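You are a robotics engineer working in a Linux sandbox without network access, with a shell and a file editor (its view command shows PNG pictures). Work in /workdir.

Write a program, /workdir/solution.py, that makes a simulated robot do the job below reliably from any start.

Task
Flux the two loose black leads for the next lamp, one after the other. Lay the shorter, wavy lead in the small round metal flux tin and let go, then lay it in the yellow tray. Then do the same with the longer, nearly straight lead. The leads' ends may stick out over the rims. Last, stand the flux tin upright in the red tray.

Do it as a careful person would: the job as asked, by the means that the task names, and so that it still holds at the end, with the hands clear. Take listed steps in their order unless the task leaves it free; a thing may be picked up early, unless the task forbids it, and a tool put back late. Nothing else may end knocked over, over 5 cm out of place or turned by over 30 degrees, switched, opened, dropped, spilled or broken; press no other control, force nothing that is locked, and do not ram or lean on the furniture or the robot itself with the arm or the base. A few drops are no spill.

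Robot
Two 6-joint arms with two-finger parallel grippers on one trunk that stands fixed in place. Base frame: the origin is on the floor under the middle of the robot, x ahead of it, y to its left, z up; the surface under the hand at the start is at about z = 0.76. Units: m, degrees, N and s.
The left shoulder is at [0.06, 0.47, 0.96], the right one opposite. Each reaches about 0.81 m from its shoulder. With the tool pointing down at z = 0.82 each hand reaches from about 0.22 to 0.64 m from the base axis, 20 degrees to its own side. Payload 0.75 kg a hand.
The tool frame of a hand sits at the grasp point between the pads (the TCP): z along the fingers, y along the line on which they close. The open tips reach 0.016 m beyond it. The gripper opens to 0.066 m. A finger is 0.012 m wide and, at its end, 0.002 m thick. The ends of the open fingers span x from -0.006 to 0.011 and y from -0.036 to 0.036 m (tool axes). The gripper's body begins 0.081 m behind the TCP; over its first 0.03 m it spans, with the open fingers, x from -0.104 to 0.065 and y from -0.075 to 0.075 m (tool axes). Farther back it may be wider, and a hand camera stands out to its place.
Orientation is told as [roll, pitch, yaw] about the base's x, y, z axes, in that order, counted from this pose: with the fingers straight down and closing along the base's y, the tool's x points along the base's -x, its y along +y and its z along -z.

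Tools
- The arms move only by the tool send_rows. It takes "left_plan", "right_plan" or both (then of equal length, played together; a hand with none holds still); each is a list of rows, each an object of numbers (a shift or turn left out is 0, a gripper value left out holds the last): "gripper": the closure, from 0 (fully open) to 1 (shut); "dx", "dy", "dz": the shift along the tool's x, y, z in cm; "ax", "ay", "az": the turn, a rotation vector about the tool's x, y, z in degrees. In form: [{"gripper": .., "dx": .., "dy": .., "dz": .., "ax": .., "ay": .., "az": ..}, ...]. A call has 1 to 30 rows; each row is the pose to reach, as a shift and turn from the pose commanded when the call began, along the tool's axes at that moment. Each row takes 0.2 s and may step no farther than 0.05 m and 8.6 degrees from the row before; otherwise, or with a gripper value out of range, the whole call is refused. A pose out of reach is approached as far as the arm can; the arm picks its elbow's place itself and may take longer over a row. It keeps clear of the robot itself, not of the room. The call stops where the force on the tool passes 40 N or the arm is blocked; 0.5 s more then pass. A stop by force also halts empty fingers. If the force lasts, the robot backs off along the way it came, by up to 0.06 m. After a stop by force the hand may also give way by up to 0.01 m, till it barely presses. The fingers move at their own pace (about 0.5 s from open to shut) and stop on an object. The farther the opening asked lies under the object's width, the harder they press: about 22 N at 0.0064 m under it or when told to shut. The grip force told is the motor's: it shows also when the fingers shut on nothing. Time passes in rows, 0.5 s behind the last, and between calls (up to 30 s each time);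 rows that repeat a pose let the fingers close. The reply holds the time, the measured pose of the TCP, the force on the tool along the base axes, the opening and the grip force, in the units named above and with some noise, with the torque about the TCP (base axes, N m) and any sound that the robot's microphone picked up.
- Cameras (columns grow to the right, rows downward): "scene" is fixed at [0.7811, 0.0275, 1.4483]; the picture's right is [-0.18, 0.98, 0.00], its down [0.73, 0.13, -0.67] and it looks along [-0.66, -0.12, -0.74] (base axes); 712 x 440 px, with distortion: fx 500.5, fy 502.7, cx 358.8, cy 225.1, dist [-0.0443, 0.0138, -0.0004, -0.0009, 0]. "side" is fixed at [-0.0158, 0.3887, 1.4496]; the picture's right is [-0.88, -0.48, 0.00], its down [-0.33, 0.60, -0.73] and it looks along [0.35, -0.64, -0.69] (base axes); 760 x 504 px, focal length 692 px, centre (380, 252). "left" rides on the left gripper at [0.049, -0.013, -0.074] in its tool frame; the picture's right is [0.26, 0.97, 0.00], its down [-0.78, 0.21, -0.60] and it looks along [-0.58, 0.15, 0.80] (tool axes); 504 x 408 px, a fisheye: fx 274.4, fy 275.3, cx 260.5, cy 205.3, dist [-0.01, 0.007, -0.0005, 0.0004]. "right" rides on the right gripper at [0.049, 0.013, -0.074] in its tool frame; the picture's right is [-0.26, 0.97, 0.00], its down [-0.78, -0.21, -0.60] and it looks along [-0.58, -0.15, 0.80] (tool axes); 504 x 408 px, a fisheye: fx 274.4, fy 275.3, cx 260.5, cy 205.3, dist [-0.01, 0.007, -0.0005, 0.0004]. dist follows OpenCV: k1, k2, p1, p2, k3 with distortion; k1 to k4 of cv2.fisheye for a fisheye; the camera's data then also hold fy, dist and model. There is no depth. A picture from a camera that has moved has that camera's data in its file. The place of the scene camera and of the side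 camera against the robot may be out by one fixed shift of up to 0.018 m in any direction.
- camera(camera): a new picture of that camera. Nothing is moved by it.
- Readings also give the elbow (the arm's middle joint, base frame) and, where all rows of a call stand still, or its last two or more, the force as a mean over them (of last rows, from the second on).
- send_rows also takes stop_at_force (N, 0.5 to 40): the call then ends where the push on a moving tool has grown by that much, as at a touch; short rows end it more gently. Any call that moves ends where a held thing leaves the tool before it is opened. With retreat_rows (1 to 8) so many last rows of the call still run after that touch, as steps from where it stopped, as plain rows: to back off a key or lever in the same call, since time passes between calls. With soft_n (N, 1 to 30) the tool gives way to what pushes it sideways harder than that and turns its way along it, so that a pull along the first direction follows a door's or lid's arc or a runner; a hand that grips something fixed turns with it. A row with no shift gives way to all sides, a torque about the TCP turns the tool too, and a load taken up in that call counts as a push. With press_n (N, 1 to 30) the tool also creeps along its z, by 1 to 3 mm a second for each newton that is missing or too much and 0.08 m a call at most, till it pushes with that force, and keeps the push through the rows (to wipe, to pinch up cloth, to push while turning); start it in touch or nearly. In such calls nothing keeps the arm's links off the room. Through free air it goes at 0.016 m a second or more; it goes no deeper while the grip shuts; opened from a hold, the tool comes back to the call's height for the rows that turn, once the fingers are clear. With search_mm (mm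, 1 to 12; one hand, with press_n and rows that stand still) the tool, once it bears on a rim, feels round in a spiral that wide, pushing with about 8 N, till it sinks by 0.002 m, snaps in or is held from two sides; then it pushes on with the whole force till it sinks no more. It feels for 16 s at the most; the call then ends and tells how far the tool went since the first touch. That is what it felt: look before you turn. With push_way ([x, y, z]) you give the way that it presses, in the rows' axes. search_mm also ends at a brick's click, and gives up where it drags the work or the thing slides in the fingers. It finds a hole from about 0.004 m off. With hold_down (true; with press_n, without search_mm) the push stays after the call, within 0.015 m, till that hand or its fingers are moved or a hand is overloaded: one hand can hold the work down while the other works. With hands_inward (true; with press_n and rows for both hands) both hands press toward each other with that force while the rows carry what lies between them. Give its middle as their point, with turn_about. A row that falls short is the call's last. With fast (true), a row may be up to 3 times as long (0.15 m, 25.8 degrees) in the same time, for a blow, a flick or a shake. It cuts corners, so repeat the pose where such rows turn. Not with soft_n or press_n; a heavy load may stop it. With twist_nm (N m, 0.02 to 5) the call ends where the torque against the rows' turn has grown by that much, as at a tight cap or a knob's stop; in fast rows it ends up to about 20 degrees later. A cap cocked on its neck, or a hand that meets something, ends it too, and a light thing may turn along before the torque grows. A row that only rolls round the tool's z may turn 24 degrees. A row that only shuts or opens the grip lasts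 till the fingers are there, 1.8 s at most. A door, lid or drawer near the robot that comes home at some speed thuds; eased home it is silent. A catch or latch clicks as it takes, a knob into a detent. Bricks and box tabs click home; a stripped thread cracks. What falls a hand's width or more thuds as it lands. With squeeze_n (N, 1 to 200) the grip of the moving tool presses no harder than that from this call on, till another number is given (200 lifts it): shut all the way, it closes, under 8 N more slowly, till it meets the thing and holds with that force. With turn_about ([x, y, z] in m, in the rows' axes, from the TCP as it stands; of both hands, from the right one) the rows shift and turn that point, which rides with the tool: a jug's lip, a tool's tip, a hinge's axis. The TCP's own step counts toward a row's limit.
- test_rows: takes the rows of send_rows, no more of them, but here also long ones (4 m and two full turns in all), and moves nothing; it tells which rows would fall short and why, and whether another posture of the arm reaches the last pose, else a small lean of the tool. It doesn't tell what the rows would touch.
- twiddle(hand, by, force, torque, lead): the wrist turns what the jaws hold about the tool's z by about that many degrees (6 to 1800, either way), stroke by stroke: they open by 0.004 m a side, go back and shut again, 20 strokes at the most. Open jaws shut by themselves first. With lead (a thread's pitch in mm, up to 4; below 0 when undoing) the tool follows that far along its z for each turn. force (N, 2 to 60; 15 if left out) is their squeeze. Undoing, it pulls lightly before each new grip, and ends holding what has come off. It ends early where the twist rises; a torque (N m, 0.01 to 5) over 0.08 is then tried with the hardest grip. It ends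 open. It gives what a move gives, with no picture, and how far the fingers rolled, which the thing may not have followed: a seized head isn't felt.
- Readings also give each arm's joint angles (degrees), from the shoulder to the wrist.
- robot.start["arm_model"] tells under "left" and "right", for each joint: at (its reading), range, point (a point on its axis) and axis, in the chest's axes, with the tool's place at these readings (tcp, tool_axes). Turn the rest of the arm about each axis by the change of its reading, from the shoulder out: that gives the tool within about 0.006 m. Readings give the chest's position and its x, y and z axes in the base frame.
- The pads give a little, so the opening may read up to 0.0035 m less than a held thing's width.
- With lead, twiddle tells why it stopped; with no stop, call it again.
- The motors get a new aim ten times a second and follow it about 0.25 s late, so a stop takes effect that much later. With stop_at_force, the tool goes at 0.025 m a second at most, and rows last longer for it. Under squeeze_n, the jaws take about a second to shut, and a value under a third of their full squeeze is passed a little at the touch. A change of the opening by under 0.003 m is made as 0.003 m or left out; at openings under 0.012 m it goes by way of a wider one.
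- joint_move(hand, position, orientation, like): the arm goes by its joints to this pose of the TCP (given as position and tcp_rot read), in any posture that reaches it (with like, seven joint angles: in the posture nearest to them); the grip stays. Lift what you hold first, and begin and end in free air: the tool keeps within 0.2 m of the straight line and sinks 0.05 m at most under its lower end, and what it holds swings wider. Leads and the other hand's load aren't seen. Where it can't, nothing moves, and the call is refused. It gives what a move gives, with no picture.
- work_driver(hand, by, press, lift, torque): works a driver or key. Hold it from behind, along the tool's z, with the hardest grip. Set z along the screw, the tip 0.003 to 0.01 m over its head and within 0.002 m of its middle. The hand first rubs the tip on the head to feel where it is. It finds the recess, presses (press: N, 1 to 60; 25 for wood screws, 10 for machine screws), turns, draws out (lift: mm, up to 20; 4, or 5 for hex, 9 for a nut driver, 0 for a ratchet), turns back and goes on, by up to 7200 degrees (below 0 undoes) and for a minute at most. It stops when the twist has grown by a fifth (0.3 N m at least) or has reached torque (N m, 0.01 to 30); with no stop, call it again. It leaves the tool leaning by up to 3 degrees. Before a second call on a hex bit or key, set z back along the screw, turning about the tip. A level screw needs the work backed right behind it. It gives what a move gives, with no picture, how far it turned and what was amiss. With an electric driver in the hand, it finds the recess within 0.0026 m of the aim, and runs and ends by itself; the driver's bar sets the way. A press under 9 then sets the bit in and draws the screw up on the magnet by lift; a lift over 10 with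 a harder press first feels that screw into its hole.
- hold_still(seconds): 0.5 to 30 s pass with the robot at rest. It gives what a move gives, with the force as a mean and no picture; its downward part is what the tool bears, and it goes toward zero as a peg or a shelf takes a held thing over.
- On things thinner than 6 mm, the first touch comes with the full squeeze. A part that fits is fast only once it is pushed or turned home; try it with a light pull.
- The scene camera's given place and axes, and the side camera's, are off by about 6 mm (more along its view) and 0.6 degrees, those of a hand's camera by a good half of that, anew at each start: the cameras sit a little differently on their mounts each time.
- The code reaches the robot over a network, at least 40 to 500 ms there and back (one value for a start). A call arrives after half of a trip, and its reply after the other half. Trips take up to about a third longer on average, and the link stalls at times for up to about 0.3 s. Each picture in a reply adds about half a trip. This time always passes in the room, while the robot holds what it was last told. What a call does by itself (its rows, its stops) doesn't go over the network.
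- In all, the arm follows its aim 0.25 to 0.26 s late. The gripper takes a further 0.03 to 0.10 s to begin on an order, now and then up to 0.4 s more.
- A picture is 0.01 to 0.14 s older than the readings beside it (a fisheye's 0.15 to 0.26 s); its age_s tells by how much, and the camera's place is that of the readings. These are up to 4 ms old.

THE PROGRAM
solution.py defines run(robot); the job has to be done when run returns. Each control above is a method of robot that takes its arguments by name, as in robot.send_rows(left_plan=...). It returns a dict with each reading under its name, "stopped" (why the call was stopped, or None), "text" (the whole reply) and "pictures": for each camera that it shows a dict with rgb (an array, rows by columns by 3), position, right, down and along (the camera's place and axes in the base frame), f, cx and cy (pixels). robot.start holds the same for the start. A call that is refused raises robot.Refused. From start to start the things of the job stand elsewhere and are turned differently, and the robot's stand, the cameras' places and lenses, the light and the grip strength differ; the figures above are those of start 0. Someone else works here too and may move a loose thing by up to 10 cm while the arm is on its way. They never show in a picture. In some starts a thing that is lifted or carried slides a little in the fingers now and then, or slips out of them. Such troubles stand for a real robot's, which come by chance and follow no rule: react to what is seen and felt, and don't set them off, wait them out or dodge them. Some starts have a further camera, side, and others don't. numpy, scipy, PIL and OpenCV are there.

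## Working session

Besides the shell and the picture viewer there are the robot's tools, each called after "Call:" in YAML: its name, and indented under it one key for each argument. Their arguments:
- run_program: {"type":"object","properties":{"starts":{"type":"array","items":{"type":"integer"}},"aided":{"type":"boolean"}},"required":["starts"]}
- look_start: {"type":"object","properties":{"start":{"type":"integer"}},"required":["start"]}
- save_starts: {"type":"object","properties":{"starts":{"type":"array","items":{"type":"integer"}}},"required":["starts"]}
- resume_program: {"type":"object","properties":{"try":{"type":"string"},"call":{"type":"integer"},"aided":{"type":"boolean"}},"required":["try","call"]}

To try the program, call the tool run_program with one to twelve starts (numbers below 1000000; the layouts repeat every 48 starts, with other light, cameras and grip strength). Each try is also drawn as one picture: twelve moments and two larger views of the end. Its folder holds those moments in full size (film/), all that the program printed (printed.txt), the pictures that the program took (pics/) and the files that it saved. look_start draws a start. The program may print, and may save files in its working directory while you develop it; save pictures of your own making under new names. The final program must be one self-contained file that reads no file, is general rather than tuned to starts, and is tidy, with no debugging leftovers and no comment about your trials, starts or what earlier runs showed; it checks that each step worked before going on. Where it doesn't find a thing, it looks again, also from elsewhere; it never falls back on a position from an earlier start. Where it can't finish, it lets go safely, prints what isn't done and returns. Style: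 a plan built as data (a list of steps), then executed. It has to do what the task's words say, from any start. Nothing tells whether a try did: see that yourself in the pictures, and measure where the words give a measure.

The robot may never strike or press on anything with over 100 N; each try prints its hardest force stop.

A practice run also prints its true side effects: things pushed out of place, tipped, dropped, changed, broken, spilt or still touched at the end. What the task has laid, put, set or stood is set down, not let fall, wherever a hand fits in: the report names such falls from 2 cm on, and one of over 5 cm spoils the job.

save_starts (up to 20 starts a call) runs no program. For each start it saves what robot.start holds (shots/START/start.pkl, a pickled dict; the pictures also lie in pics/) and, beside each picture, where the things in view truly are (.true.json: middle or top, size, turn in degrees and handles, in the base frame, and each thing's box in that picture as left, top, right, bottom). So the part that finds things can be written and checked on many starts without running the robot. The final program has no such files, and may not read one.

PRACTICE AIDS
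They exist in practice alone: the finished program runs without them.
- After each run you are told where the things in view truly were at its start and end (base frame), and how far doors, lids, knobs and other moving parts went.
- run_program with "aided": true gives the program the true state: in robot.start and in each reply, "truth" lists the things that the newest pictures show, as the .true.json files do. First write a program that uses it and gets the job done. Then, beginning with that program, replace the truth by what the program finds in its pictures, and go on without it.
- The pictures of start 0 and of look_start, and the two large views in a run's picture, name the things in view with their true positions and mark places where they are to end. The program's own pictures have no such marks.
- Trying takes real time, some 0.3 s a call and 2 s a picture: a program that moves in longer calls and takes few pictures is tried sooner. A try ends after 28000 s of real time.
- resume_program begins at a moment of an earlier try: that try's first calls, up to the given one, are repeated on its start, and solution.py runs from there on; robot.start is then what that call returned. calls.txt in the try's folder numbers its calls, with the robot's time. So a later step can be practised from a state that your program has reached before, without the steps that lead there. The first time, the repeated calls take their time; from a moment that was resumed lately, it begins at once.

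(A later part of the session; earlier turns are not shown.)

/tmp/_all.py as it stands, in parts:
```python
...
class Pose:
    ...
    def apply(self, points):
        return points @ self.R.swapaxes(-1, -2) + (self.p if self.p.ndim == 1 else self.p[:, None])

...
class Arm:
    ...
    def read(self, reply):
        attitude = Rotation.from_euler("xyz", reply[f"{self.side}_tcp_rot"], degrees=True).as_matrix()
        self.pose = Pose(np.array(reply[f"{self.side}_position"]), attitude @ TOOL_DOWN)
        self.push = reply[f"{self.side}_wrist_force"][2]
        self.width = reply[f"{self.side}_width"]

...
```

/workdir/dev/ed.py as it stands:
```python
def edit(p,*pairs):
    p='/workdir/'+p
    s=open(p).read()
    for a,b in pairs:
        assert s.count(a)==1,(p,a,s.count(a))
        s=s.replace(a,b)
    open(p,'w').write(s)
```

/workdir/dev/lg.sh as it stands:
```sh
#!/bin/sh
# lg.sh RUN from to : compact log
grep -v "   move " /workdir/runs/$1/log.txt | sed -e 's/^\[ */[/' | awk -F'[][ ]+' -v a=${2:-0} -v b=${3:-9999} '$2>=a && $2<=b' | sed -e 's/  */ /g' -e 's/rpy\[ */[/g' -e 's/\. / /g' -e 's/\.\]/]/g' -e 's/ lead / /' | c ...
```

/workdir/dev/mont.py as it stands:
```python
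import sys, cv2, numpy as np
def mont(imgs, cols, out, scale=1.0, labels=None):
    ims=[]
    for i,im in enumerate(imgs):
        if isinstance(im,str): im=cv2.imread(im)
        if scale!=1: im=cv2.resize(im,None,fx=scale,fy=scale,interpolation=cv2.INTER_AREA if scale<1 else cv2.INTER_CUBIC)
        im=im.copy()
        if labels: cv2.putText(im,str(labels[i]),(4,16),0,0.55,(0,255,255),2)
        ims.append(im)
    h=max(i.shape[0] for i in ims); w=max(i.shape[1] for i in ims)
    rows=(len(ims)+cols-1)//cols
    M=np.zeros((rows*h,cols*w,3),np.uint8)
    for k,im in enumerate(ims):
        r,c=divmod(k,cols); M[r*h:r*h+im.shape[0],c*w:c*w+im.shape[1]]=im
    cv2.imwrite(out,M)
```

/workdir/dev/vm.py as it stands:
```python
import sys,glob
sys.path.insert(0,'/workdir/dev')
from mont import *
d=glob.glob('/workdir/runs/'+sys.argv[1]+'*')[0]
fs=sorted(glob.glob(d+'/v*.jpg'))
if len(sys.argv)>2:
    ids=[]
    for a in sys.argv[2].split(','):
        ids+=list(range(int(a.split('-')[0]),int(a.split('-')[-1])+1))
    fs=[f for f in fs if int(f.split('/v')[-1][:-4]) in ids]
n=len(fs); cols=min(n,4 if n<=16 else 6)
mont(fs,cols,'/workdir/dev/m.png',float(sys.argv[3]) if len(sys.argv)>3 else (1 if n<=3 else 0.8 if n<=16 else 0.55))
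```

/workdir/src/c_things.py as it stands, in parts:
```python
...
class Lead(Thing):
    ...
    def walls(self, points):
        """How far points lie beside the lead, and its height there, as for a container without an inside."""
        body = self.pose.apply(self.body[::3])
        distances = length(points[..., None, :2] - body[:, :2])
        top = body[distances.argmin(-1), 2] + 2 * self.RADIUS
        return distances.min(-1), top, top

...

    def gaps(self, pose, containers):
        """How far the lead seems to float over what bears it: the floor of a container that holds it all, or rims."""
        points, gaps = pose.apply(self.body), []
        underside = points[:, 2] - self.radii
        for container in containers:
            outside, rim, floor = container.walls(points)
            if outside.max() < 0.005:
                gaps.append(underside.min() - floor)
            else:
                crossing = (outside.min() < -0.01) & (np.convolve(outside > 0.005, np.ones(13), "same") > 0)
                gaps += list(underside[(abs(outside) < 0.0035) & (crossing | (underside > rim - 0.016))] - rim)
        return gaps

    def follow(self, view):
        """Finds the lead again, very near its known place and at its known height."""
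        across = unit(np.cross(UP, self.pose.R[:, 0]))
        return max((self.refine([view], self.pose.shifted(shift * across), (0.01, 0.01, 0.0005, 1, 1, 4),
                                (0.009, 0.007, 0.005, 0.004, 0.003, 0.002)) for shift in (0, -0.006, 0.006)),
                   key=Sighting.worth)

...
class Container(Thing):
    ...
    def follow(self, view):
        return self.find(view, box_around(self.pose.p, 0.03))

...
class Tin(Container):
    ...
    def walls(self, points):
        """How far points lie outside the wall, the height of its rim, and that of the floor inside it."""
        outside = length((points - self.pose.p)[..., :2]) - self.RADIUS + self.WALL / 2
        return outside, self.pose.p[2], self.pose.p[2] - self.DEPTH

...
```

Call:
run_program:
  starts: [28,17,31,15,1,21,10,12]
  aided: true

```text
start 28: the program ran to its end; ended at 479 s after 265 calls; force stops 0; side effects: none; picture: runs/017_start28/film.png
truly, at the start (base frame, m): threaded housing wire middle [0.247, 0.059, 0.765], turned 77.0 degrees; flux tin middle [0.335, -0.051, 0.771], turned -74.0 degrees; yellow parts tray middle [0.365, 0.09, 0.774], turned -72.0 degrees; connector lead middle [0.43, -0.202, 0.762], turned -160.0 degrees; red scrap tray middle [0.46, -0.08, 0.774], turned -90.0 degrees; board offcut middle [0.281, 0.213, 0.761], turned -124.0 degrees; board offcut middle [0.272, 0.231, 0.761], turned -96.0 degrees; board offcut middle [0.249, 0.249, 0.761], turned 173.0 degrees; insulation scrap middle [0.252, 0.277, 0.761], turned -144.0 degrees; long-nose pliers middle [0.474, 0.227, 0.766], turned -90.0 degrees; wire stripper handle middle [0.297, 0.311, 0.765], turned to -0.0 degrees (shut 38.0, open 0.0); long-nose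 pliers handle middle [0.44, 0.235, 0.766], turned to 0.0 degrees (shut 14.0, open 0.0); wire stripper middle [0.362, 0.312, 0.764], turned -88.0 degrees; insulation scrap middle [0.245, 0.32, 0.761], turned -178.0 degrees; bag of black screws middle [0.424, 0.285, 0.773]; board offcut middle [0.273, 0.327, 0.761], turned -176.0 degrees
truly, at the end (base frame, m): threaded housing wire middle [0.361, 0.083, 0.769], turned 143.0 degrees; flux tin middle [0.463, -0.074, 0.775], turned -97.0 degrees; yellow parts tray middle [0.364, 0.087, 0.774], turned -72.0 degrees; connector lead middle [0.364, 0.1, 0.783], turned -89.0 degrees; red scrap tray middle [0.461, -0.078, 0.774], turned -90.0 degrees; wire stripper handle middle [0.297, 0.311, 0.765], turned to -0.0 degrees (shut 38.0, open 0.0); board offcut middle [0.273, 0.327, 0.761], turned -176.0 degrees; soldering iron middle [0.426, 0.55, 0.861], turned 52.0 degrees; wire stripper middle [0.362, 0.312, 0.764], turned -88.0 degrees; led strip middle [0.261, 0.439, 0.764], turned -88.0 degrees; led strip middle [0.278, 0.452, 0.766], turned -90.0 degrees; led strip middle [0.252, 0.44, 0.763], turned 94.0 degrees; led strip middle [0.318, 0.469, 0.765], turned 106.0 degrees; board offcut middle [0.249, 0.249, 0.761], turned 173.0 degrees; bag of black screws middle [0.424, 0.285, 0.773]; led strip middle [0.303, 0.479, 0.763], turned 89.0 degrees
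truly, parts that move: wire stripper handle turns from 38 (shut) to 0 (open) degrees: -0 at the start, -0 to -0 on the way, -0 at the end; long-nose pliers handle turns from 14 (shut) to 0 (open) degrees: 0 at the start, 0 to 0 on the way, 0 at the end; solder reel turns from 0 (shut) to 360 (open) degrees: -0 at the start, -0 to -0 on the way, -0 at the end; tester switch turns from -11 (shut) to 11 (open) degrees: -11 at the start, -11 to -11 on the way, -11 at the end; fan rotor turns from 0 (shut) to 360 (open) degrees: 0.1 at the start, 0.1 to 0.1 on the way, 0.1 at the end; fan switch turns from -11 (shut) to 11 (open) degrees: -11 at the start, -11 to -11 on the way, -11 at the end; tester clamp arm turns from 0 (shut) to 105 (open) degrees: 105 at the start, 105 to 105 on the way, 105 at the end
Taking the straight lead into the yellow tray: the straight lead isn't in the fingers.
Taking the straight lead into the yellow tray: the straight lead isn't in the fingers.
Taking the straight lead into the yellow tray: the straight lead isn't in the fingers.
All done.
calls 265 pics 58 t 479.1 real 778

start 17: the program ran to its end; ended at 371 s after 203 calls; force stops 0; side effects: none; picture: runs/017_start17/film.png
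truly, at the start (base frame, m): threaded housing wire middle [0.264, 0.1, 0.765], turned 70.0 degrees; flux tin middle [0.288, -0.039, 0.771], turned -51.0 degrees; yellow parts tray middle [0.456, 0.081, 0.774], turned -28.0 degrees; connector lead middle [0.338, -0.219, 0.762], turned 53.0 degrees; red scrap tray middle [0.51, -0.08, 0.774], turned -90.0 degrees; board offcut middle [0.331, 0.213, 0.761], turned -124.0 degrees; board offcut middle [0.322, 0.231, 0.761], turned -96.0 degrees; board offcut middle [0.299, 0.249, 0.761], turned 173.0 degrees; insulation scrap middle [0.342, 0.262, 0.761], turned -122.0 degrees; insulation scrap middle [0.302, 0.277, 0.761], turned -144.0 degrees; tester switch middle [0.592, -0.26, 0.786], turned to -11.0 degrees (shut -11.0, open 11.0); wire stripper handle middle [0.347, 0.311, 0.765], turned to -0.0 degrees (shut 38.0, open 0.0); board offcut middle [0.323, 0.327, 0.761], turned -176.0 degrees; long-nose pliers middle [0.524, 0.227, 0.766], turned -90.0 degrees; wire stripper middle [0.412, 0.312, 0.764], turned -88.0 degrees; long-nose pliers handle middle [0.49, 0.235, 0.766], turned to 0.0 degrees (shut 14.0, open 0.0)
truly, at the end (base frame, m): threaded housing wire middle [0.453, 0.081, 0.77], turned 5.0 degrees; flux tin middle [0.512, -0.083, 0.775], turned -113.0 degrees; yellow parts tray middle [0.456, 0.081, 0.774], turned -28.0 degrees; connector lead middle [0.454, 0.076, 0.786], turned 87.0 degrees; red scrap tray middle [0.513, -0.078, 0.774], turned -90.0 degrees; board offcut middle [0.323, 0.327, 0.761], turned -176.0 degrees; wire stripper handle middle [0.347, 0.311, 0.765], turned to -0.0 degrees (shut 38.0, open 0.0); led strip middle [0.311, 0.439, 0.764], turned -88.0 degrees; led strip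 middle [0.302, 0.44, 0.763], turned 94.0 degrees; led strip middle [0.328, 0.452, 0.766], turned -90.0 degrees; insulation scrap middle [0.342, 0.262, 0.761], turned -122.0 degrees; board offcut middle [0.299, 0.249, 0.761], turned 173.0 degrees; led strip middle [0.293, 0.47, 0.761], turned -90.0 degrees; board offcut middle [0.322, 0.231, 0.761], turned -96.0 degrees; led strip middle [0.337, 0.483, 0.766], turned -90.0 degrees; led strip middle [0.368, 0.469, 0.765], turned 106.0 degrees
truly, parts that move: tester switch turns from -11 (shut) to 11 (open) degrees: -11 at the start, -11 to -11 on the way, -11 at the end; wire stripper handle turns from 38 (shut) to 0 (open) degrees: -0 at the start, -0 to -0 on the way, -0 at the end; long-nose pliers handle turns from 14 (shut) to 0 (open) degrees: 0 at the start, 0 to 0 on the way, 0 at the end; solder reel turns from 0 (shut) to 360 (open) degrees: -0 at the start, -0 to -0 on the way, -0 at the end; fan switch turns from -11 (shut) to 11 (open) degrees: -11 at the start, -11 to -11 on the way, -11 at the end; fan rotor turns from 0 (shut) to 360 (open) degrees: 0.1 at the start, 0.1 to 0.1 on the way, 0.1 at the end; tester clamp arm turns from 0 (shut) to 105 (open) degrees: 105 at the start, 105 to 105 on the way, 105 at the end
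All done.
calls 203 pics 41 t 370.8 real 600

start 31: the program ran to its end; ended at 355 s after 181 calls; force stops 0; side effects: none; picture: runs/017_start31/film.png
truly, at the start (base frame, m): threaded housing wire middle [0.26, 0.009, 0.765], turned 80.0 degrees; flux tin middle [0.281, -0.115, 0.771], turned 61.0 degrees; yellow parts tray middle [0.362, 0.085, 0.774], turned 74.0 degrees; connector lead middle [0.339, -0.249, 0.762], turned 136.0 degrees; red scrap tray middle [0.46, -0.08, 0.774], turned -90.0 degrees; board offcut middle [0.281, 0.213, 0.761], turned -124.0 degrees; long-nose pliers middle [0.474, 0.227, 0.766], turned -90.0 degrees; board offcut middle [0.272, 0.231, 0.761], turned -96.0 degrees; long-nose pliers handle middle [0.44, 0.235, 0.766], turned to 0.0 degrees (shut 14.0, open 0.0); insulation scrap middle [0.292, 0.262, 0.761], turned -122.0 degrees; board offcut middle [0.249, 0.249, 0.761], turned 173.0 degrees; tester switch middle [0.542, -0.26, 0.786], turned to -11.0 degrees (shut -11.0, open 11.0); bag of black screws middle [0.424, 0.285, 0.773]; insulation scrap middle [0.252, 0.277, 0.761], turned -144.0 degrees; wire stripper middle [0.362, 0.312, 0.764], turned -88.0 degrees; solder reel middle [0.63, -0.03, 0.808], turned to -0.0 degrees (shut 0.0, open 360.0)
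truly, at the end (base frame, m): threaded housing wire middle [0.358, 0.079, 0.769], turned 113.0 degrees; flux tin middle [0.461, -0.08, 0.775], turned 38.0 degrees; yellow parts tray middle [0.359, 0.082, 0.774], turned 74.0 degrees; connector lead middle [0.357, 0.082, 0.788], turned 158.0 degrees; red scrap tray middle [0.462, -0.078, 0.774], turned -90.0 degrees; wire stripper handle middle [0.297, 0.311, 0.765], turned to -0.0 degrees (shut 38.0, open 0.0); board offcut middle [0.273, 0.327, 0.761], turned -176.0 degrees; insulation scrap middle [0.266, 0.333, 0.761], turned -170.0 degrees; insulation scrap middle [0.259, 0.362, 0.761], turned -107.0 degrees; insulation scrap middle [0.245, 0.32, 0.761], turned -178.0 degrees; wire stripper middle [0.362, 0.312, 0.764], turned -88.0 degrees; soldering iron middle [0.426, 0.55, 0.861], turned 52.0 degrees; insulation scrap middle [0.252, 0.277, 0.761], turned -144.0 degrees; insulation scrap middle [0.292, 0.262, 0.761], turned -122.0 degrees; led strip middle [0.262, 0.439, 0.764], turned -88.0 degrees; led strip middle [0.278, 0.452, 0.766], turned -90.0 degrees
truly, parts that move: long-nose pliers handle turns from 14 (shut) to 0 (open) degrees: 0 at the start, 0 to 0 on the way, 0 at the end; tester switch turns from -11 (shut) to 11 (open) degrees: -11 at the start, -11 to -11 on the way, -11 at the end; solder reel turns from 0 (shut) to 360 (open) degrees: -0 at the start, -0 to -0 on the way, -0 at the end; wire stripper handle turns from 38 (shut) to 0 (open) degrees: -0 at the start, -0 to -0 on the way, -0 at the end; fan switch turns from -11 (shut) to 11 (open) degrees: -11 at the start, -11 to -11 on the way, -11 at the end; fan rotor turns from 0 (shut) to 360 (open) degrees: 0.1 at the start, 0.1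 to 0.1 on the way, 0.1 at the end; tester clamp arm turns from 0 (shut) to 105 (open) degrees: 105 at the start, 105 to 105 on the way, 105 at the end
All done.
calls 181 pics 35 t 355.1 real 572

start 15: the program ran to its end; ended at 548 s after 239 calls; force stops 0; side effects: none; picture: runs/017_start15/film.png
truly, at the start (base frame, m): threaded housing wire middle [0.351, 0.072, 0.765], turned 72.0 degrees; flux tin middle [0.295, -0.067, 0.771], turned 120.0 degrees; yellow parts tray middle [0.482, 0.067, 0.774], turned -170.0 degrees; connector lead middle [0.402, -0.254, 0.762], turned 103.0 degrees; red scrap tray middle [0.51, -0.08, 0.774], turned -90.0 degrees; board offcut middle [0.331, 0.213, 0.761], turned -124.0 degrees; board offcut middle [0.322, 0.231, 0.761], turned -96.0 degrees; long-nose pliers middle [0.524, 0.227, 0.766], turned -90.0 degrees; long-nose pliers handle middle [0.49, 0.235, 0.766], turned to 0.0 degrees (shut 14.0, open 0.0); board offcut middle [0.299, 0.249, 0.761], turned 173.0 degrees; bag of black screws middle [0.474, 0.285, 0.773]; wire stripper middle [0.412, 0.312, 0.764], turned -88.0 degrees; wire stripper handle middle [0.347, 0.311, 0.765], turned to -0.0 degrees (shut 38.0, open 0.0); board offcut middle [0.323, 0.327, 0.761], turned -176.0 degrees; bag of nylon washers middle [0.519, 0.326, 0.777]; insulating tape roll middle [0.578, 0.311, 0.768], turned -90.0 degrees
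truly, at the end (base frame, m): threaded housing wire middle [0.484, 0.075, 0.769], turned 49.0 degrees; flux tin middle [0.513, -0.073, 0.775], turned 55.0 degrees; yellow parts tray middle [0.489, 0.074, 0.774], turned -169.0 degrees; connector lead middle [0.472, 0.069, 0.78], turned -131.0 degrees; red scrap tray middle [0.509, -0.08, 0.774], turned -90.0 degrees; board offcut middle [0.323, 0.327, 0.761], turned -176.0 degrees; wire stripper handle middle [0.347, 0.311, 0.765], turned to -0.0 degrees (shut 38.0, open 0.0); led strip middle [0.312, 0.439, 0.764], turned -88.0 degrees; led strip middle [0.302, 0.44, 0.763], turned 94.0 degrees; led strip middle [0.328, 0.452, 0.766], turned -90.0 degrees; board offcut middle [0.299, 0.249, 0.761], turned 173.0 degrees; led strip middle [0.293, 0.47, 0.761], turned -90.0 degrees; board offcut middle [0.322, 0.231, 0.761], turned -96.0 degrees; led strip middle [0.328, 0.478, 0.762], turned -91.0 degrees; led strip middle [0.337, 0.483, 0.766], turned -90.0 degrees; wire stripper middle [0.412, 0.312, 0.764], turned -88.0 degrees
truly, parts that move: long-nose pliers handle turns from 14 (shut) to 0 (open) degrees: 0 at the start, 0 to 0 on the way, 0 at the end; wire stripper handle turns from 38 (shut) to 0 (open) degrees: -0 at the start, -0 to -0 on the way, -0 at the end; solder reel turns from 0 (shut) to 360 (open) degrees: -0 at the start, -0 to -0 on the way, -0 at the end; tester switch turns from -11 (shut) to 11 (open) degrees: -11 at the start, -11 to -11 on the way, -11 at the end; tester clamp arm turns from 0 (shut) to 105 (open) degrees: 105 at the start, 105 to 105 on the way, 105 at the end; fan switch turns from -11 (shut) to 11 (open) degrees: -11 at the start, -11 to -11 on the way, -11 at the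 end; fan rotor turns from 0 (shut) to 360 (open) degrees: 0.1 at the start, 0.1 to 0.1 on the way, 0.1 at the end
Taking the wavy lead into the yellow tray: the wavy lead isn't in the fingers.
All done.
calls 239 pics 52 t 548.0 real 862

start 1: the program ran to its end; ended at 357 s after 191 calls; force stops 0; side effects: none; picture: runs/017_start1/film.png
truly, at the start (base frame, m): threaded housing wire middle [0.233, 0.06, 0.765], turned -51.0 degrees; flux tin middle [0.258, -0.104, 0.771], turned -27.0 degrees; yellow parts tray middle [0.357, 0.026, 0.774], turned -91.0 degrees; connector lead middle [0.331, -0.343, 0.762], turned 94.0 degrees; red scrap tray middle [0.46, -0.13, 0.774], turned -90.0 degrees; board offcut middle [0.281, 0.163, 0.761], turned -124.0 degrees; long-nose pliers middle [0.474, 0.177, 0.766], turned -90.0 degrees; board offcut middle [0.272, 0.181, 0.761], turned -96.0 degrees; long-nose pliers handle middle [0.44, 0.185, 0.766], turned to 0.0 degrees (shut 14.0, open 0.0); insulation scrap middle [0.292, 0.212, 0.761], turned -122.0 degrees; board offcut middle [0.249, 0.199, 0.761], turned 173.0 degrees; bag of black screws middle [0.424, 0.235, 0.773]; wire stripper middle [0.362, 0.262, 0.764], turned -88.0 degrees; insulation scrap middle [0.252, 0.227, 0.761], turned -144.0 degrees; wire stripper handle middle [0.297, 0.261, 0.765], turned to -0.0 degrees (shut 38.0, open 0.0); board offcut middle [0.273, 0.277, 0.761], turned -176.0 degrees
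truly, at the end (base frame, m): threaded housing wire middle [0.357, 0.033, 0.779], turned -70.0 degrees; flux tin middle [0.463, -0.121, 0.775], turned -54.0 degrees; yellow parts tray middle [0.357, 0.026, 0.774], turned -91.0 degrees; connector lead middle [0.354, 0.033, 0.788], turned 29.0 degrees; red scrap tray middle [0.462, -0.127, 0.774], turned -90.0 degrees; soldering iron middle [0.426, 0.5, 0.861], turned 52.0 degrees; led strip middle [0.278, 0.402, 0.766], turned -90.0 degrees; led strip middle [0.262, 0.389, 0.764], turned -88.0 degrees; led strip middle [0.252, 0.39, 0.763], turned 94.0 degrees; led strip middle [0.318, 0.419, 0.765], turned 106.0 degrees; led strip middle [0.287, 0.433, 0.766], turned -90.0 degrees; led strip middle [0.303, 0.428, 0.763], turned 89.0 degrees; led strip middle [0.278, 0.428, 0.762], turned -91.0 degrees; board offcut middle [0.273, 0.277, 0.761], turned -176.0 degrees; wire stripper handle middle [0.297, 0.261, 0.765], turned to -0.0 degrees (shut 38.0, open 0.0); led strip middle [0.316, 0.431, 0.761], turned -90.0 degrees
truly, parts that move: long-nose pliers handle turns from 14 (shut) to 0 (open) degrees: 0 at the start, 0 to 0 on the way, 0 at the end; wire stripper handle turns from 38 (shut) to 0 (open) degrees: -0 at the start, -0 to -0 on the way, -0 at the end; solder reel turns from 0 (shut) to 360 (open) degrees: -0 at the start, -0 to -0 on the way, -0 at the end; tester switch turns from -11 (shut) to 11 (open) degrees: -11 at the start, -11 to -11 on the way, -11 at the end; fan switch turns from -11 (shut) to 11 (open) degrees: -11 at the start, -11 to -11 on the way, -11 at the end; fan rotor turns from 0 (shut) to 360 (open) degrees: 0.1 at the start, 0.1 to 0.1 on the way, 0.1 at the end; tester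 clamp arm turns from 0 (shut) to 105 (open) degrees: 105 at the start, 105 to 105 on the way, 105 at the end
All done.
calls 191 pics 37 t 356.7 real 621

start 21: the program ran to its end; ended at 356 s after 204 calls; force stops 0; side effects: none; picture: runs/017_start21/film.png
truly, at the start (base frame, m): threaded housing wire middle [0.328, 0.054, 0.765], turned 79.0 degrees; flux tin middle [0.327, -0.109, 0.771], turned 6.0 degrees; yellow parts tray middle [0.446, 0.046, 0.774], turned -24.0 degrees; connector lead middle [0.303, -0.281, 0.762], turned 133.0 degrees; red scrap tray middle [0.51, -0.13, 0.774], turned -90.0 degrees; board offcut middle [0.331, 0.163, 0.761], turned -124.0 degrees; board offcut middle [0.322, 0.181, 0.761], turned -96.0 degrees; board offcut middle [0.299, 0.199, 0.761], turned 173.0 degrees; long-nose pliers middle [0.524, 0.177, 0.766], turned -90.0 degrees; long-nose pliers handle middle [0.49, 0.185, 0.766], turned to 0.0 degrees (shut 14.0, open 0.0); wire stripper handle middle [0.347, 0.261, 0.765], turned to -0.0 degrees (shut 38.0, open 0.0); wire stripper middle [0.412, 0.262, 0.764], turned -88.0 degrees; bag of black screws middle [0.474, 0.235, 0.773]; board offcut middle [0.323, 0.277, 0.761], turned -176.0 degrees; bag of nylon washers middle [0.519, 0.276, 0.777]; tester switch middle [0.592, -0.31, 0.786], turned to -11.0 degrees (shut -11.0, open 11.0)
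truly, at the end (base frame, m): threaded housing wire middle [0.44, 0.039, 0.771], turned 131.0 degrees; flux tin middle [0.514, -0.129, 0.775], turned 21.0 degrees; yellow parts tray middle [0.444, 0.05, 0.774], turned -24.0 degrees; connector lead middle [0.418, 0.05, 0.779], turned -178.0 degrees; red scrap tray middle [0.509, -0.13, 0.774], turned -89.0 degrees; led strip middle [0.312, 0.389, 0.764], turned -88.0 degrees; led strip middle [0.302, 0.39, 0.763], turned 94.0 degrees; led strip middle [0.328, 0.402, 0.766], turned -90.0 degrees; soldering iron middle [0.476, 0.5, 0.861], turned 52.0 degrees; led strip middle [0.293, 0.42, 0.761], turned -90.0 degrees; led strip middle [0.337, 0.433, 0.766], turned -90.0 degrees; led strip middle [0.328, 0.428, 0.762], turned -91.0 degrees; led strip middle [0.368, 0.419, 0.765], turned 106.0 degrees; board offcut middle [0.323, 0.277, 0.761], turned -176.0 degrees; led strip middle [0.353, 0.428, 0.763], turned 89.0 degrees; wire stripper handle middle [0.347, 0.261, 0.765], turned to -0.0 degrees (shut 38.0, open 0.0)
truly, parts that move: long-nose pliers handle turns from 14 (shut) to 0 (open) degrees: 0 at the start, 0 to 0 on the way, 0 at the end; wire stripper handle turns from 38 (shut) to 0 (open) degrees: -0 at the start, -0 to -0 on the way, -0 at the end; tester switch turns from -11 (shut) to 11 (open) degrees: -11 at the start, -11 to -11 on the way, -11 at the end; solder reel turns from 0 (shut) to 360 (open) degrees: -0 at the start, -0 to -0 on the way, -0 at the end; fan switch turns from -11 (shut) to 11 (open) degrees: -11 at the start, -11 to -11 on the way, -11 at the end; fan rotor turns from 0 (shut) to 360 (open) degrees: 0.1 at the start, 0.1 to 0.1 on the way, 0.1 at the end
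All done.
calls 204 pics 40 t 355.9 real 642

start 10: the program ran to its end; ended at 424 s after 215 calls; force stops 0; side effects: none; picture: runs/017_start10/film.png
truly, at the start (base frame, m): threaded housing wire middle [0.245, 0.045, 0.764], turned -95.0 degrees; flux tin middle [0.385, -0.015, 0.771], turned -175.0 degrees; yellow parts tray middle [0.461, 0.091, 0.774], turned -6.0 degrees; connector lead middle [0.402, -0.155, 0.762], turned 127.0 degrees; red scrap tray middle [0.51, -0.08, 0.774], turned -90.0 degrees; board offcut middle [0.331, 0.213, 0.761], turned -124.0 degrees; board offcut middle [0.322, 0.231, 0.761], turned -96.0 degrees; board offcut middle [0.299, 0.249, 0.761], turned 173.0 degrees; insulation scrap middle [0.342, 0.262, 0.761], turned -122.0 degrees; insulation scrap middle [0.302, 0.277, 0.761], turned -144.0 degrees; wire stripper handle middle [0.347, 0.311, 0.765], turned to -0.0 degrees (shut 38.0, open 0.0); insulation scrap middle [0.295, 0.32, 0.761], turned -178.0 degrees; board offcut middle [0.323, 0.327, 0.761], turned -176.0 degrees; wire stripper middle [0.412, 0.312, 0.764], turned -88.0 degrees; insulation scrap middle [0.316, 0.333, 0.761], turned -170.0 degrees; long-nose pliers handle middle [0.49, 0.235, 0.766], turned to 0.0 degrees (shut 14.0, open 0.0)
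truly, at the end (base frame, m): threaded housing wire middle [0.469, 0.09, 0.769], turned -148.0 degrees; flux tin middle [0.511, -0.08, 0.775], turned 121.0 degrees; yellow parts tray middle [0.464, 0.093, 0.774], turned -6.0 degrees; connector lead middle [0.452, 0.076, 0.78], turned -135.0 degrees; red scrap tray middle [0.511, -0.079, 0.774], turned -90.0 degrees; insulation scrap middle [0.295, 0.32, 0.761], turned -178.0 degrees; board offcut middle [0.323, 0.327, 0.761], turned -176.0 degrees; wire stripper handle middle [0.347, 0.311, 0.765], turned to -0.0 degrees (shut 38.0, open 0.0); led strip middle [0.311, 0.439, 0.764], turned -88.0 degrees; insulation scrap middle [0.302, 0.277, 0.761], turned -144.0 degrees; led strip middle [0.302, 0.44, 0.763], turned 94.0 degrees; led strip middle [0.328, 0.452, 0.766], turned -90.0 degrees; insulation scrap middle [0.342, 0.262, 0.761], turned -122.0 degrees; board offcut middle [0.299, 0.249, 0.761], turned 173.0 degrees; led strip middle [0.293, 0.47, 0.761], turned -90.0 degrees; led strip middle [0.328, 0.478, 0.762], turned -91.0 degrees
truly, parts that move: wire stripper handle turns from 38 (shut) to 0 (open) degrees: -0 at the start, -0 to -0 on the way, -0 at the end; long-nose pliers handle turns from 14 (shut) to 0 (open) degrees: 0 at the start, 0 to 0 on the way, 0 at the end; solder reel turns from 0 (shut) to 360 (open) degrees: -0 at the start, -0 to -0 on the way, -0 at the end; tester switch turns from -11 (shut) to 11 (open) degrees: -11 at the start, -11 to -11 on the way, -11 at the end; tester clamp arm turns from 0 (shut) to 105 (open) degrees: 105 at the start, 105 to 105 on the way, 105 at the end; fan switch turns from -11 (shut) to 11 (open) degrees: -11 at the start, -11 to -11 on the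 way, -11 at the end; fan rotor turns from 0 (shut) to 360 (open) degrees: 0.1 at the start, 0.1 to 0.1 on the way, 0.1 at the end
All done.
calls 215 pics 43 t 423.4 real 717

start 12: the program ran to its end; ended at 402 s after 210 calls; force stops 0; side effects: none; picture: runs/017_start12/film.png
truly, at the start (base frame, m): threaded housing wire middle [0.232, 0.082, 0.765], turned -92.0 degrees; flux tin middle [0.311, -0.052, 0.771], turned 116.0 degrees; yellow parts tray middle [0.443, 0.049, 0.774], turned -89.0 degrees; connector lead middle [0.312, -0.201, 0.762], turned -75.0 degrees; red scrap tray middle [0.469, -0.163, 0.774], turned -174.0 degrees; tester switch middle [0.542, -0.26, 0.786], turned to -11.0 degrees (shut -11.0, open 11.0); fan rotor middle [0.5, -0.46, 0.844], turned to 0.1 degrees (shut 0.0, open 360.0); fume extractor fan middle [0.5, -0.46, 0.837], turned -90.0 degrees; fan switch middle [0.454, -0.42, 0.776], turned to -11.0 degrees (shut -11.0, open 11.0); board offcut middle [0.281, 0.213, 0.761], turned -124.0 degrees; tester clamp arm middle [0.674, -0.2, 0.876], turned to 105.0 degrees (shut 0.0, open 105.0); board offcut middle [0.272, 0.231, 0.761], turned -96.0 degrees; long-nose pliers middle [0.474, 0.227, 0.766], turned -90.0 degrees; long-nose pliers handle middle [0.44, 0.235, 0.766], turned to 0.0 degrees (shut 14.0, open 0.0); board offcut middle [0.249, 0.249, 0.761], turned 173.0 degrees; bag of black screws middle [0.424, 0.285, 0.773]
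truly, at the end (base frame, m): threaded housing wire middle [0.44, 0.044, 0.77], turned 127.0 degrees; flux tin middle [0.469, -0.163, 0.775], turned 136.0 degrees; yellow parts tray middle [0.443, 0.049, 0.774], turned -89.0 degrees; connector lead middle [0.444, 0.041, 0.788], turned 1.0 degrees; red scrap tray middle [0.47, -0.163, 0.774], turned -174.0 degrees; wire stripper handle middle [0.297, 0.311, 0.765], turned to -0.0 degrees (shut 38.0, open 0.0); board offcut middle [0.273, 0.327, 0.761], turned -176.0 degrees; soldering iron middle [0.426, 0.55, 0.861], turned 52.0 degrees; wire stripper middle [0.362, 0.312, 0.764], turned -88.0 degrees; led strip middle [0.262, 0.439, 0.764], turned -88.0 degrees; led strip middle [0.278, 0.452, 0.766], turned -90.0 degrees; led strip middle [0.252, 0.44, 0.763], turned 94.0 degrees; led strip middle [0.319, 0.469, 0.765], turned 106.0 degrees; led strip middle [0.303, 0.478, 0.763], turned 89.0 degrees; led strip middle [0.287, 0.483, 0.766], turned -90.0 degrees; bag of black screws middle [0.424, 0.285, 0.773]
truly, parts that move: tester switch turns from -11 (shut) to 11 (open) degrees: -11 at the start, -11 to -11 on the way, -11 at the end; fan rotor turns from 0 (shut) to 360 (open) degrees: 0.1 at the start, 0.1 to 0.1 on the way, 0.1 at the end; fan switch turns from -11 (shut) to 11 (open) degrees: -11 at the start, -11 to -11 on the way, -11 at the end; tester clamp arm turns from 0 (shut) to 105 (open) degrees: 105 at the start, 105 to 105 on the way, 105 at the end; long-nose pliers handle turns from 14 (shut) to 0 (open) degrees: 0 at the start, 0 to 0 on the way, 0 at the end; wire stripper handle turns from 38 (shut) to 0 (open) degrees: -0 at the start, -0 to -0 on the way, -0 at the end; solder reel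 turns from 0 (shut) to 360 (open) degrees: -0 at the start, -0 to -0 on the way, -0 at the end
All done.
calls 210 pics 45 t 401.7 real 652
```

```bash
cd /workdir/dev; python audit.py 017; awk '/STEP the straight lead into the yellow/{f=1} f' ../runs/017_start28/log.txt | grep -v "   move \|thin\|grip 0.014\|examine .* tray\|examine flux" | sed -e 's/  */ /g' -e 's/rpy\[ */[/g' | cut -c1-170 | head -48
```

```text
017_start1 w>f: Tr L ok d3 z26(0..51)|w>y: Tr L ok d7 z19(3..35)|s>f: Tr L ok d8 z18(7..29)|s>y: Tr L ok d8 z28(20..35)|f>r: Tr L ok d6 z15(4..27)|w>y: ok d7 z19(3..35)|s>y: ok d8 z28(20..35)
017_start10 w>f: Tr L ok d11 z25(0..50)|w>y: Tl L ok d5 z9(3..14)|s>f: Tr L ok d6 z18(7..29)|s>y: Tl L ok d21 z20(4..36)|f>r: Tr L ok d1 z15(4..27)|w>y: v29q0.68 ok d6 z9(3..15)|s>y: ok d21 z20(4..36)
017_start12 w>f: Tl L ok d9 z25(15..35)|w>y: Tl L ok d6 z10(4..17)|s>f: Tr L ok d7 z15(2..29)|s>y: Tl L ok d8 z28(21..35)|f>r: Tr L ok d1 z15(4..27)|w>y: ok d6 z10(4..17)|s>y: ok d8 z28(21..35)
017_start15 w>f: Tl L ok d2 z26(0..52)|w>y: v10q0.73 Tl v11q0.72 !wavy isn't in fingers! Tl v18q0.58 L ok d6 z10(4..17)|s>f: Tr L ok d7 z18(7..28)|s>y: Tl L [v31 y moved 6] ok d18 z20(4..35)|f>r: Tr L ok d8 z15(4..27)|w>y: ok d5 z9(3..15)|s>y: ok d18 z20(4..35)
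017_start17 w>f: Tl L ok d2 z26(0..52)|w>y: Tl L ok d3 z10(4..17)|s>f: Tr L ok d1 z18(8..29)|s>y: Tl L ok d5 z26(17..35)|f>r: Tr L ok d5 z15(4..27)|w>y: ok d3 z10(4..16)|s>y: ok d5 z26(17..35)
017_start21 w>f: Tr L ok d9 z26(0..52)|w>y: Tl v10q0.72 L [v12 y moved 6] ok d12 z11(4..18)|s>f: Tr L ok d9 z18(6..29)|s>y: Tl L ok d26 z19(4..33)|f>r: Tr L ok d5 z15(4..27)|w>y: ok d12 z11(4..17)|s>y: ok d26 z19(4..33)
017_start28 w>f: Tl L ok d8 z24(0..48)|w>y: Tl v10q0.69 L ok d5 z10(4..16)|s>f: Tr L ok d4 z19(9..29)|s>y: Tl !straight isn't in fing! Tl !straight isn't in fing! Tl !straight isn't in fing! Tl L ok d13 z23(3..42)|f>r: Tr L ok d4 z15(4..27)|w>y: ok d5 z9(4..14)|s>y: ok d13 z23(3..42)
017_start31 w>f: Tr L ok d2 z26(0..52)|w>y: Tr L ok d3 z9(3..15)|s>f: Tr L ok d1 z17(6..29)|s>y: Tr v17q0.74 L ok d2 z28(21..35)|f>r: Tr L ok d2 z15(4..27)|w>y: ok d3 z9(3..15)|s>y: ok d2 z28(21..35)
[119 208.5] STEP the straight lead into the yellow tray
[121 212.4] rise 4.4
[123 214.2] rise 6.8
[123 214.2] v17 examine straight lead q0.93 s1.00 (325,-50,783.8) [100. -4. 49.] d[-0. -1. 0.] 1.5s TRUE [331. -50. 779.] yaw -114.0 tilt 0 z [0.769, 0.789]
[127 233.7] rise 5.9
[129 235.6] rise 2.3
[129 235.6] v18 examine straight lead q0.93 s1.00 (331,-31,797.4) [100. 1. 53.] d[ 6. 18. 14.] 1.4s TRUE [331. -50. 779.] yaw -114.0 tilt 0 z [0.769, 0.789]
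[129 235.6] take left cost 21.6 (333,-26,810.6) [7. -0. -127.] open 0.022 grounded False anchor [ 9. -3. 1.]
[131 243.2] rise 3.2
[131 243.2] v19 follow straight lead q0.79 s0.97 (339,-25,797.3) [100. 1. 53.] d[ 8. 6. -0.] 0.1s TRUE [331. -50. 779.] yaw -114.0 tilt 0 z [0.769, 0.789]
[132 245.2] grip 0.022 -> 0.0224 push 0.0 z 851.8
[139 252.6] sink 11 touch=False tipz=796.5 824.3/4 822.2/4 820.0/5 818.1/5 816.4/6 813.4/4
[140 254.2] grip 0.0 -> 0.0 push 5.0 z 812.9
[140 254.2] FAILED the straight lead isn't in the fingers
[144 259.1] rise 3.8
[150 272.3] rise 5.0
[152 274.1] rise 2.1
[152 274.1] v23 examine straight lead q0.98 s1.00 (330,-34,792.8) [105. -2. 54.] d[-7. -8. -7.] 1.4s TRUE [331. -50. 779.] yaw -114.0 tilt 0 z [0.769, 0.789]
[152 274.1] take left cost 22.2 (327,-36,803.3) [7. 0. -126.] open 0.022 grounded False anchor [ 1. -6. 3.]
[154 284.4] rise 2.2
[154 284.4] v24 follow straight lead q0.82 s0.94 (335,-31,792.8) [105. -2. 54.] d[ 5. 3. -0.] 0.1s TRUE [331. -50. 779.] yaw -114.0 tilt 0 z [0.769, 0.789]
[155 286.3] grip 0.022 -> 0.022 push 0.0 z 839.2
[162 293.8] sink 11 touch=False tipz=788.1 816.9/5 814.2/5 812.4/5 808.8/4 807.9/6 805.0/5
[163 295.4] grip 0.0 -> 0.0 push 6.0 z 803.6
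[163 295.4] FAILED the straight lead isn't in the fingers
[167 300.0] rise 3.9
[173 313.5] rise 7.6
[175 315.3] rise 1.7
[175 315.3] v28 examine straight lead q1.00 s1.00 (328,-44,782.7) [87. 3. -128.] d[ -7. -13. -10.] 1.4s TRUE [333. -51. 779.] yaw -116.0 tilt 0 z [0.769, 0.788]
[175 315.3] take left cost 23.0 (326,-49,789.8) [17. 0. -128.] open 0.022 grounded False anchor [ 1. -9. -6.]
[177 325.1] rise -0.4
[177 325.1] v29 follow straight lead q0.88 s0.85 (332,-42,782.7) [87. 3. -127.] d[ 4. 2. -0.] 0.1s TRUE [333. -51. 779.] yaw -116.0 tilt 0 z [0.769, 0.788]
[178 327.0] grip 0.022 -> 0.0219 push 3.9 z 829.3
[185 334.7] sink 11 touch=False tipz=773.8 800.1/5 796.7/4 795.5/6 793.4/5 792.3/6 790.1/4
[186 336.3] grip 0.0 -> 0.0006 push 3.7 z 788.4
[186 336.3] FAILED the straight lead isn't in the fingers
[190 341.5] rise 3.9
[196 354.9] rise 7.0
[198 356.8] rise 1.7
[198 356.8] v33 examine straight lead q0.99 s1.00 (326,-30,789.5) [127. -3. 53.] d[-5. 10. 8.] 1.5s TRUE [327. -44. 776.] yaw -116.0 tilt 0 z [0.765, 0.788]
[198 356.8] take left cost 22.8 (323,-32,799.6) [17. 0. -128.] open 0.022 grounded False anchor [ 0. -2. 7.]
[200 367.6] rise -0.1
[200 367.6] v34 follow straight lead q0.88 s0.91 (330,-26,789.5) [127. -3. 53.] d[ 4. 4. -0.] 0.1s TRUE [327. -44. 776.] yaw -116.0 tilt 0 z [0.765, 0.788]
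[201 369.5] grip 0.022 -> 0.0215 push 2.3 z 837.0
[208 376.9] sink 11 touch=False tipz=783.3 810.3/6 807.9/5 805.4/5 804.9/5 801.8/5 799.6/5
[209 378.6] grip 0.0 -> 0.0029 push 6.2 z 798.9
[212 383.6] v35 follow yellow tray q0.93 s0.58 (359,94,788.0) [0. 0. 108.] d[0. 0. 0.] 0.3s TRUE [365. 91. 774.] yaw -72.0 tilt 0 z [0.76, 0.788]
[218 393.0] sink 7 touch=False tipz=775.5 799.8/4 797.7/5 795.6/5 793.8/5 791.4/5
```

```bash
cd /workdir/dev && python vm.py 017_start28 17,18,19,23,28,33 0.95
```

```text
(no output)
```

View /workdir/dev/m.png

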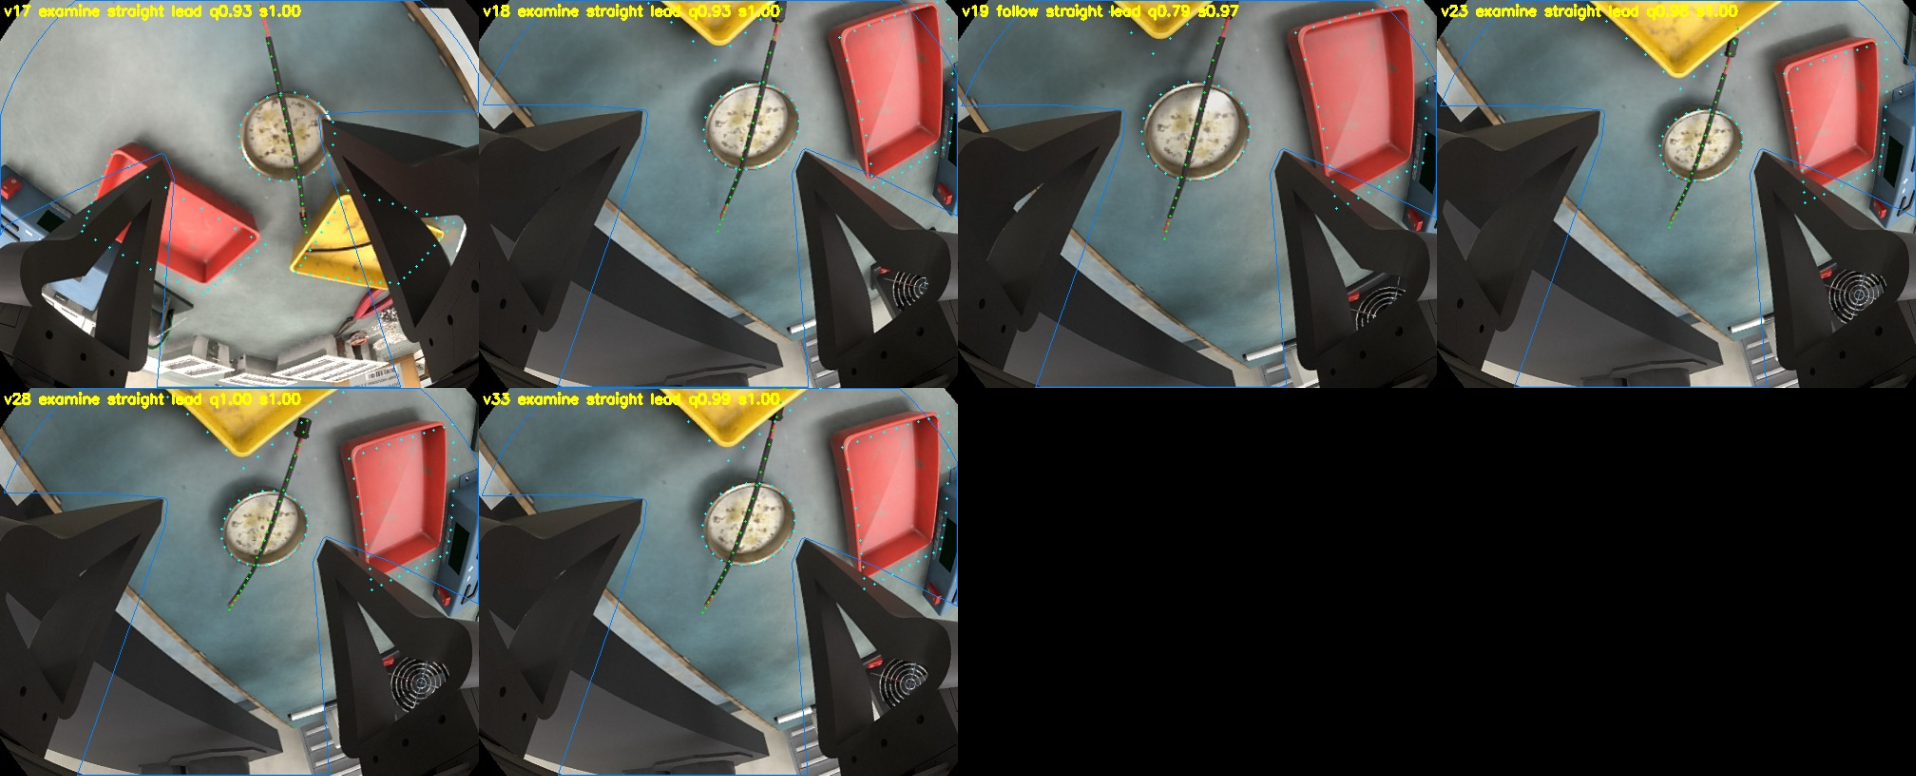

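```bash
cat > /tmp/e3.py <<'EOF'
import sys; sys.path.insert(0,'/workdir/dev')
from ed import edit
s=open('/workdir/src/c_things.py').read()
a=s.index('    def gaps(self'); b=s.index('    def follow(self, view):\n        """Finds the lead')
new='''    def gaps(self, pose, containers):
        """How far the lead seems to float over the floor or the rim of the container that it reaches farthest into."""
        points = pose.apply(self.body)
        underside = points[:, 2] - self.radii
        outside, rim, floor = min((container.walls(points) for container in containers), key=lambda w: w[0].min())
        if outside.max() < 0.005:
            return [underside.min() - floor]
        crossing = (outside.min() < -0.01) & (np.convolve(outside > 0.005, np.ones(13), "same") > 0)
        return list(underside[(abs(outside) < 0.0035) & (crossing | (underside > rim - 0.016))] - rim)

'''
open('/workdir/src/c_things.py','w').write(s[:a]+new+s[b:])
EOF
cd /workdir && python /tmp/e3.py; cd dev; sh lg.sh 017_start15 40 110 170 | grep -v "thin\|grip 0.014\|grip 0.022\|examine .* tray\|examine flux"; python vm.py 017_start15 8-11,16-18 0.95
```

```text
[41 108.1] v08 follow flux tin q0.93 s0.77 (296,-66,783.0) [0 -0 -0] d[ 0 -0 0] 0.1s TRUE [295 -67 771] yaw 120.0 tilt 0 z [0.76, 0.783]
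[46 118.2] sink 8 touch=False tipz=783.1 808.9/5 806.7/5 802.3/4 799.9/4
[50 125.0] rise -1.3
[52 127.8] rise 2.7
[52 127.8] v09 examine wavy q0.80 s1.00 (286,-64,795.0) [11 27 123] d[-9 2 7] 1.2s TRUE [297 -66 786] yaw 134.0 tilt 0 z [0.76, 0.812]
[52 127.8] result True
[52 127.8] STEP the wavy into the yellow tray
[54 132.6] rise -1.0
[56 135.6] rise 2.7
[56 135.6] v10 examine wavy q0.73 s1.00 (289,-65,792.8) [26 27 124] d[ 3 -1 -2] 1.3s TRUE [297 -66 786] yaw 134.0 tilt 0 z [0.76, 0.812]
[56 135.6] take left cost 20.3 (301,-63,799.5) [-7 -10 -43] open 0.014 grounded False anchor [ 1 -13 -6]
[58 144.4] rise -2.8
[58 144.4] v11 follow wavy q0.72 s1.00 (293,-64,792.7) [26 27 121] d[ 4 1 -0] 0.1s TRUE [297 -66 786] yaw 134.0 tilt 0 z [0.76, 0.812]
[66 157.9] sink 11 touch=False tipz=780.0 807.2/4 804.6/5 802.7/6 800.9/5 798.3/5 797.3/5
[67 159.9] grip 0.0 -> 0.0 push 5.5 z 796.1
[67 159.9] FAILED the wavy isn't in the fingers
[71 166.2] rise 1.4
[80 195.2] rise -5.5
[82 198.0] rise -6.9
[82 198.0] v16 examine wavy q0.94 s1.00 (292,-54,787.0) [39 18 130] d[-1 12 -2] 1.2s TRUE [296 -65 787] yaw 135.0 tilt 0 z [0.76, 0.814]
[85 215.7] rise -1.8
[87 218.6] rise 2.3
[87 218.6] v17 examine wavy q0.86 s1.00 (288,-66,791.2) [33 26 126] d[ -4 -12 4] 1.3s TRUE [296 -65 787] yaw 135.0 tilt 0 z [0.76, 0.814]
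[87 218.6] take left cost 21.7 (294,-58,792.3) [-17 -10 -36] open 0.014 grounded False anchor [ 8 -11 -9]
[89 226.0] rise -3.2
[89 226.0] v18 follow wavy q0.58 s1.00 (288,-62,791.0) [33 25 127] d[-0 3 -0] 0.1s TRUE [296 -65 787] yaw 135.0 tilt 0 z [0.76, 0.814]
[98 241.1] sink 12 touch=False tipz=772.9 800.7/6 797.9/5 795.9/5 792.1/4 791.3/5 790.0/6 789.6/8
[99 243.2] grip 0.0 -> 0.0036 push 5.3 z 787.6
[102 250.8] v19 follow yellow tray q0.94 s0.64 (489,67,788.0) [0 0 4] d[0 0 0] 0.2s TRUE [482 67 774] yaw -170.0 tilt 0 z [0.76, 0.788]
[108 262.6] sink 8 touch=False tipz=768.6 793.5/6 790.7/4 788.9/6 786.7/5 785.5/4
```

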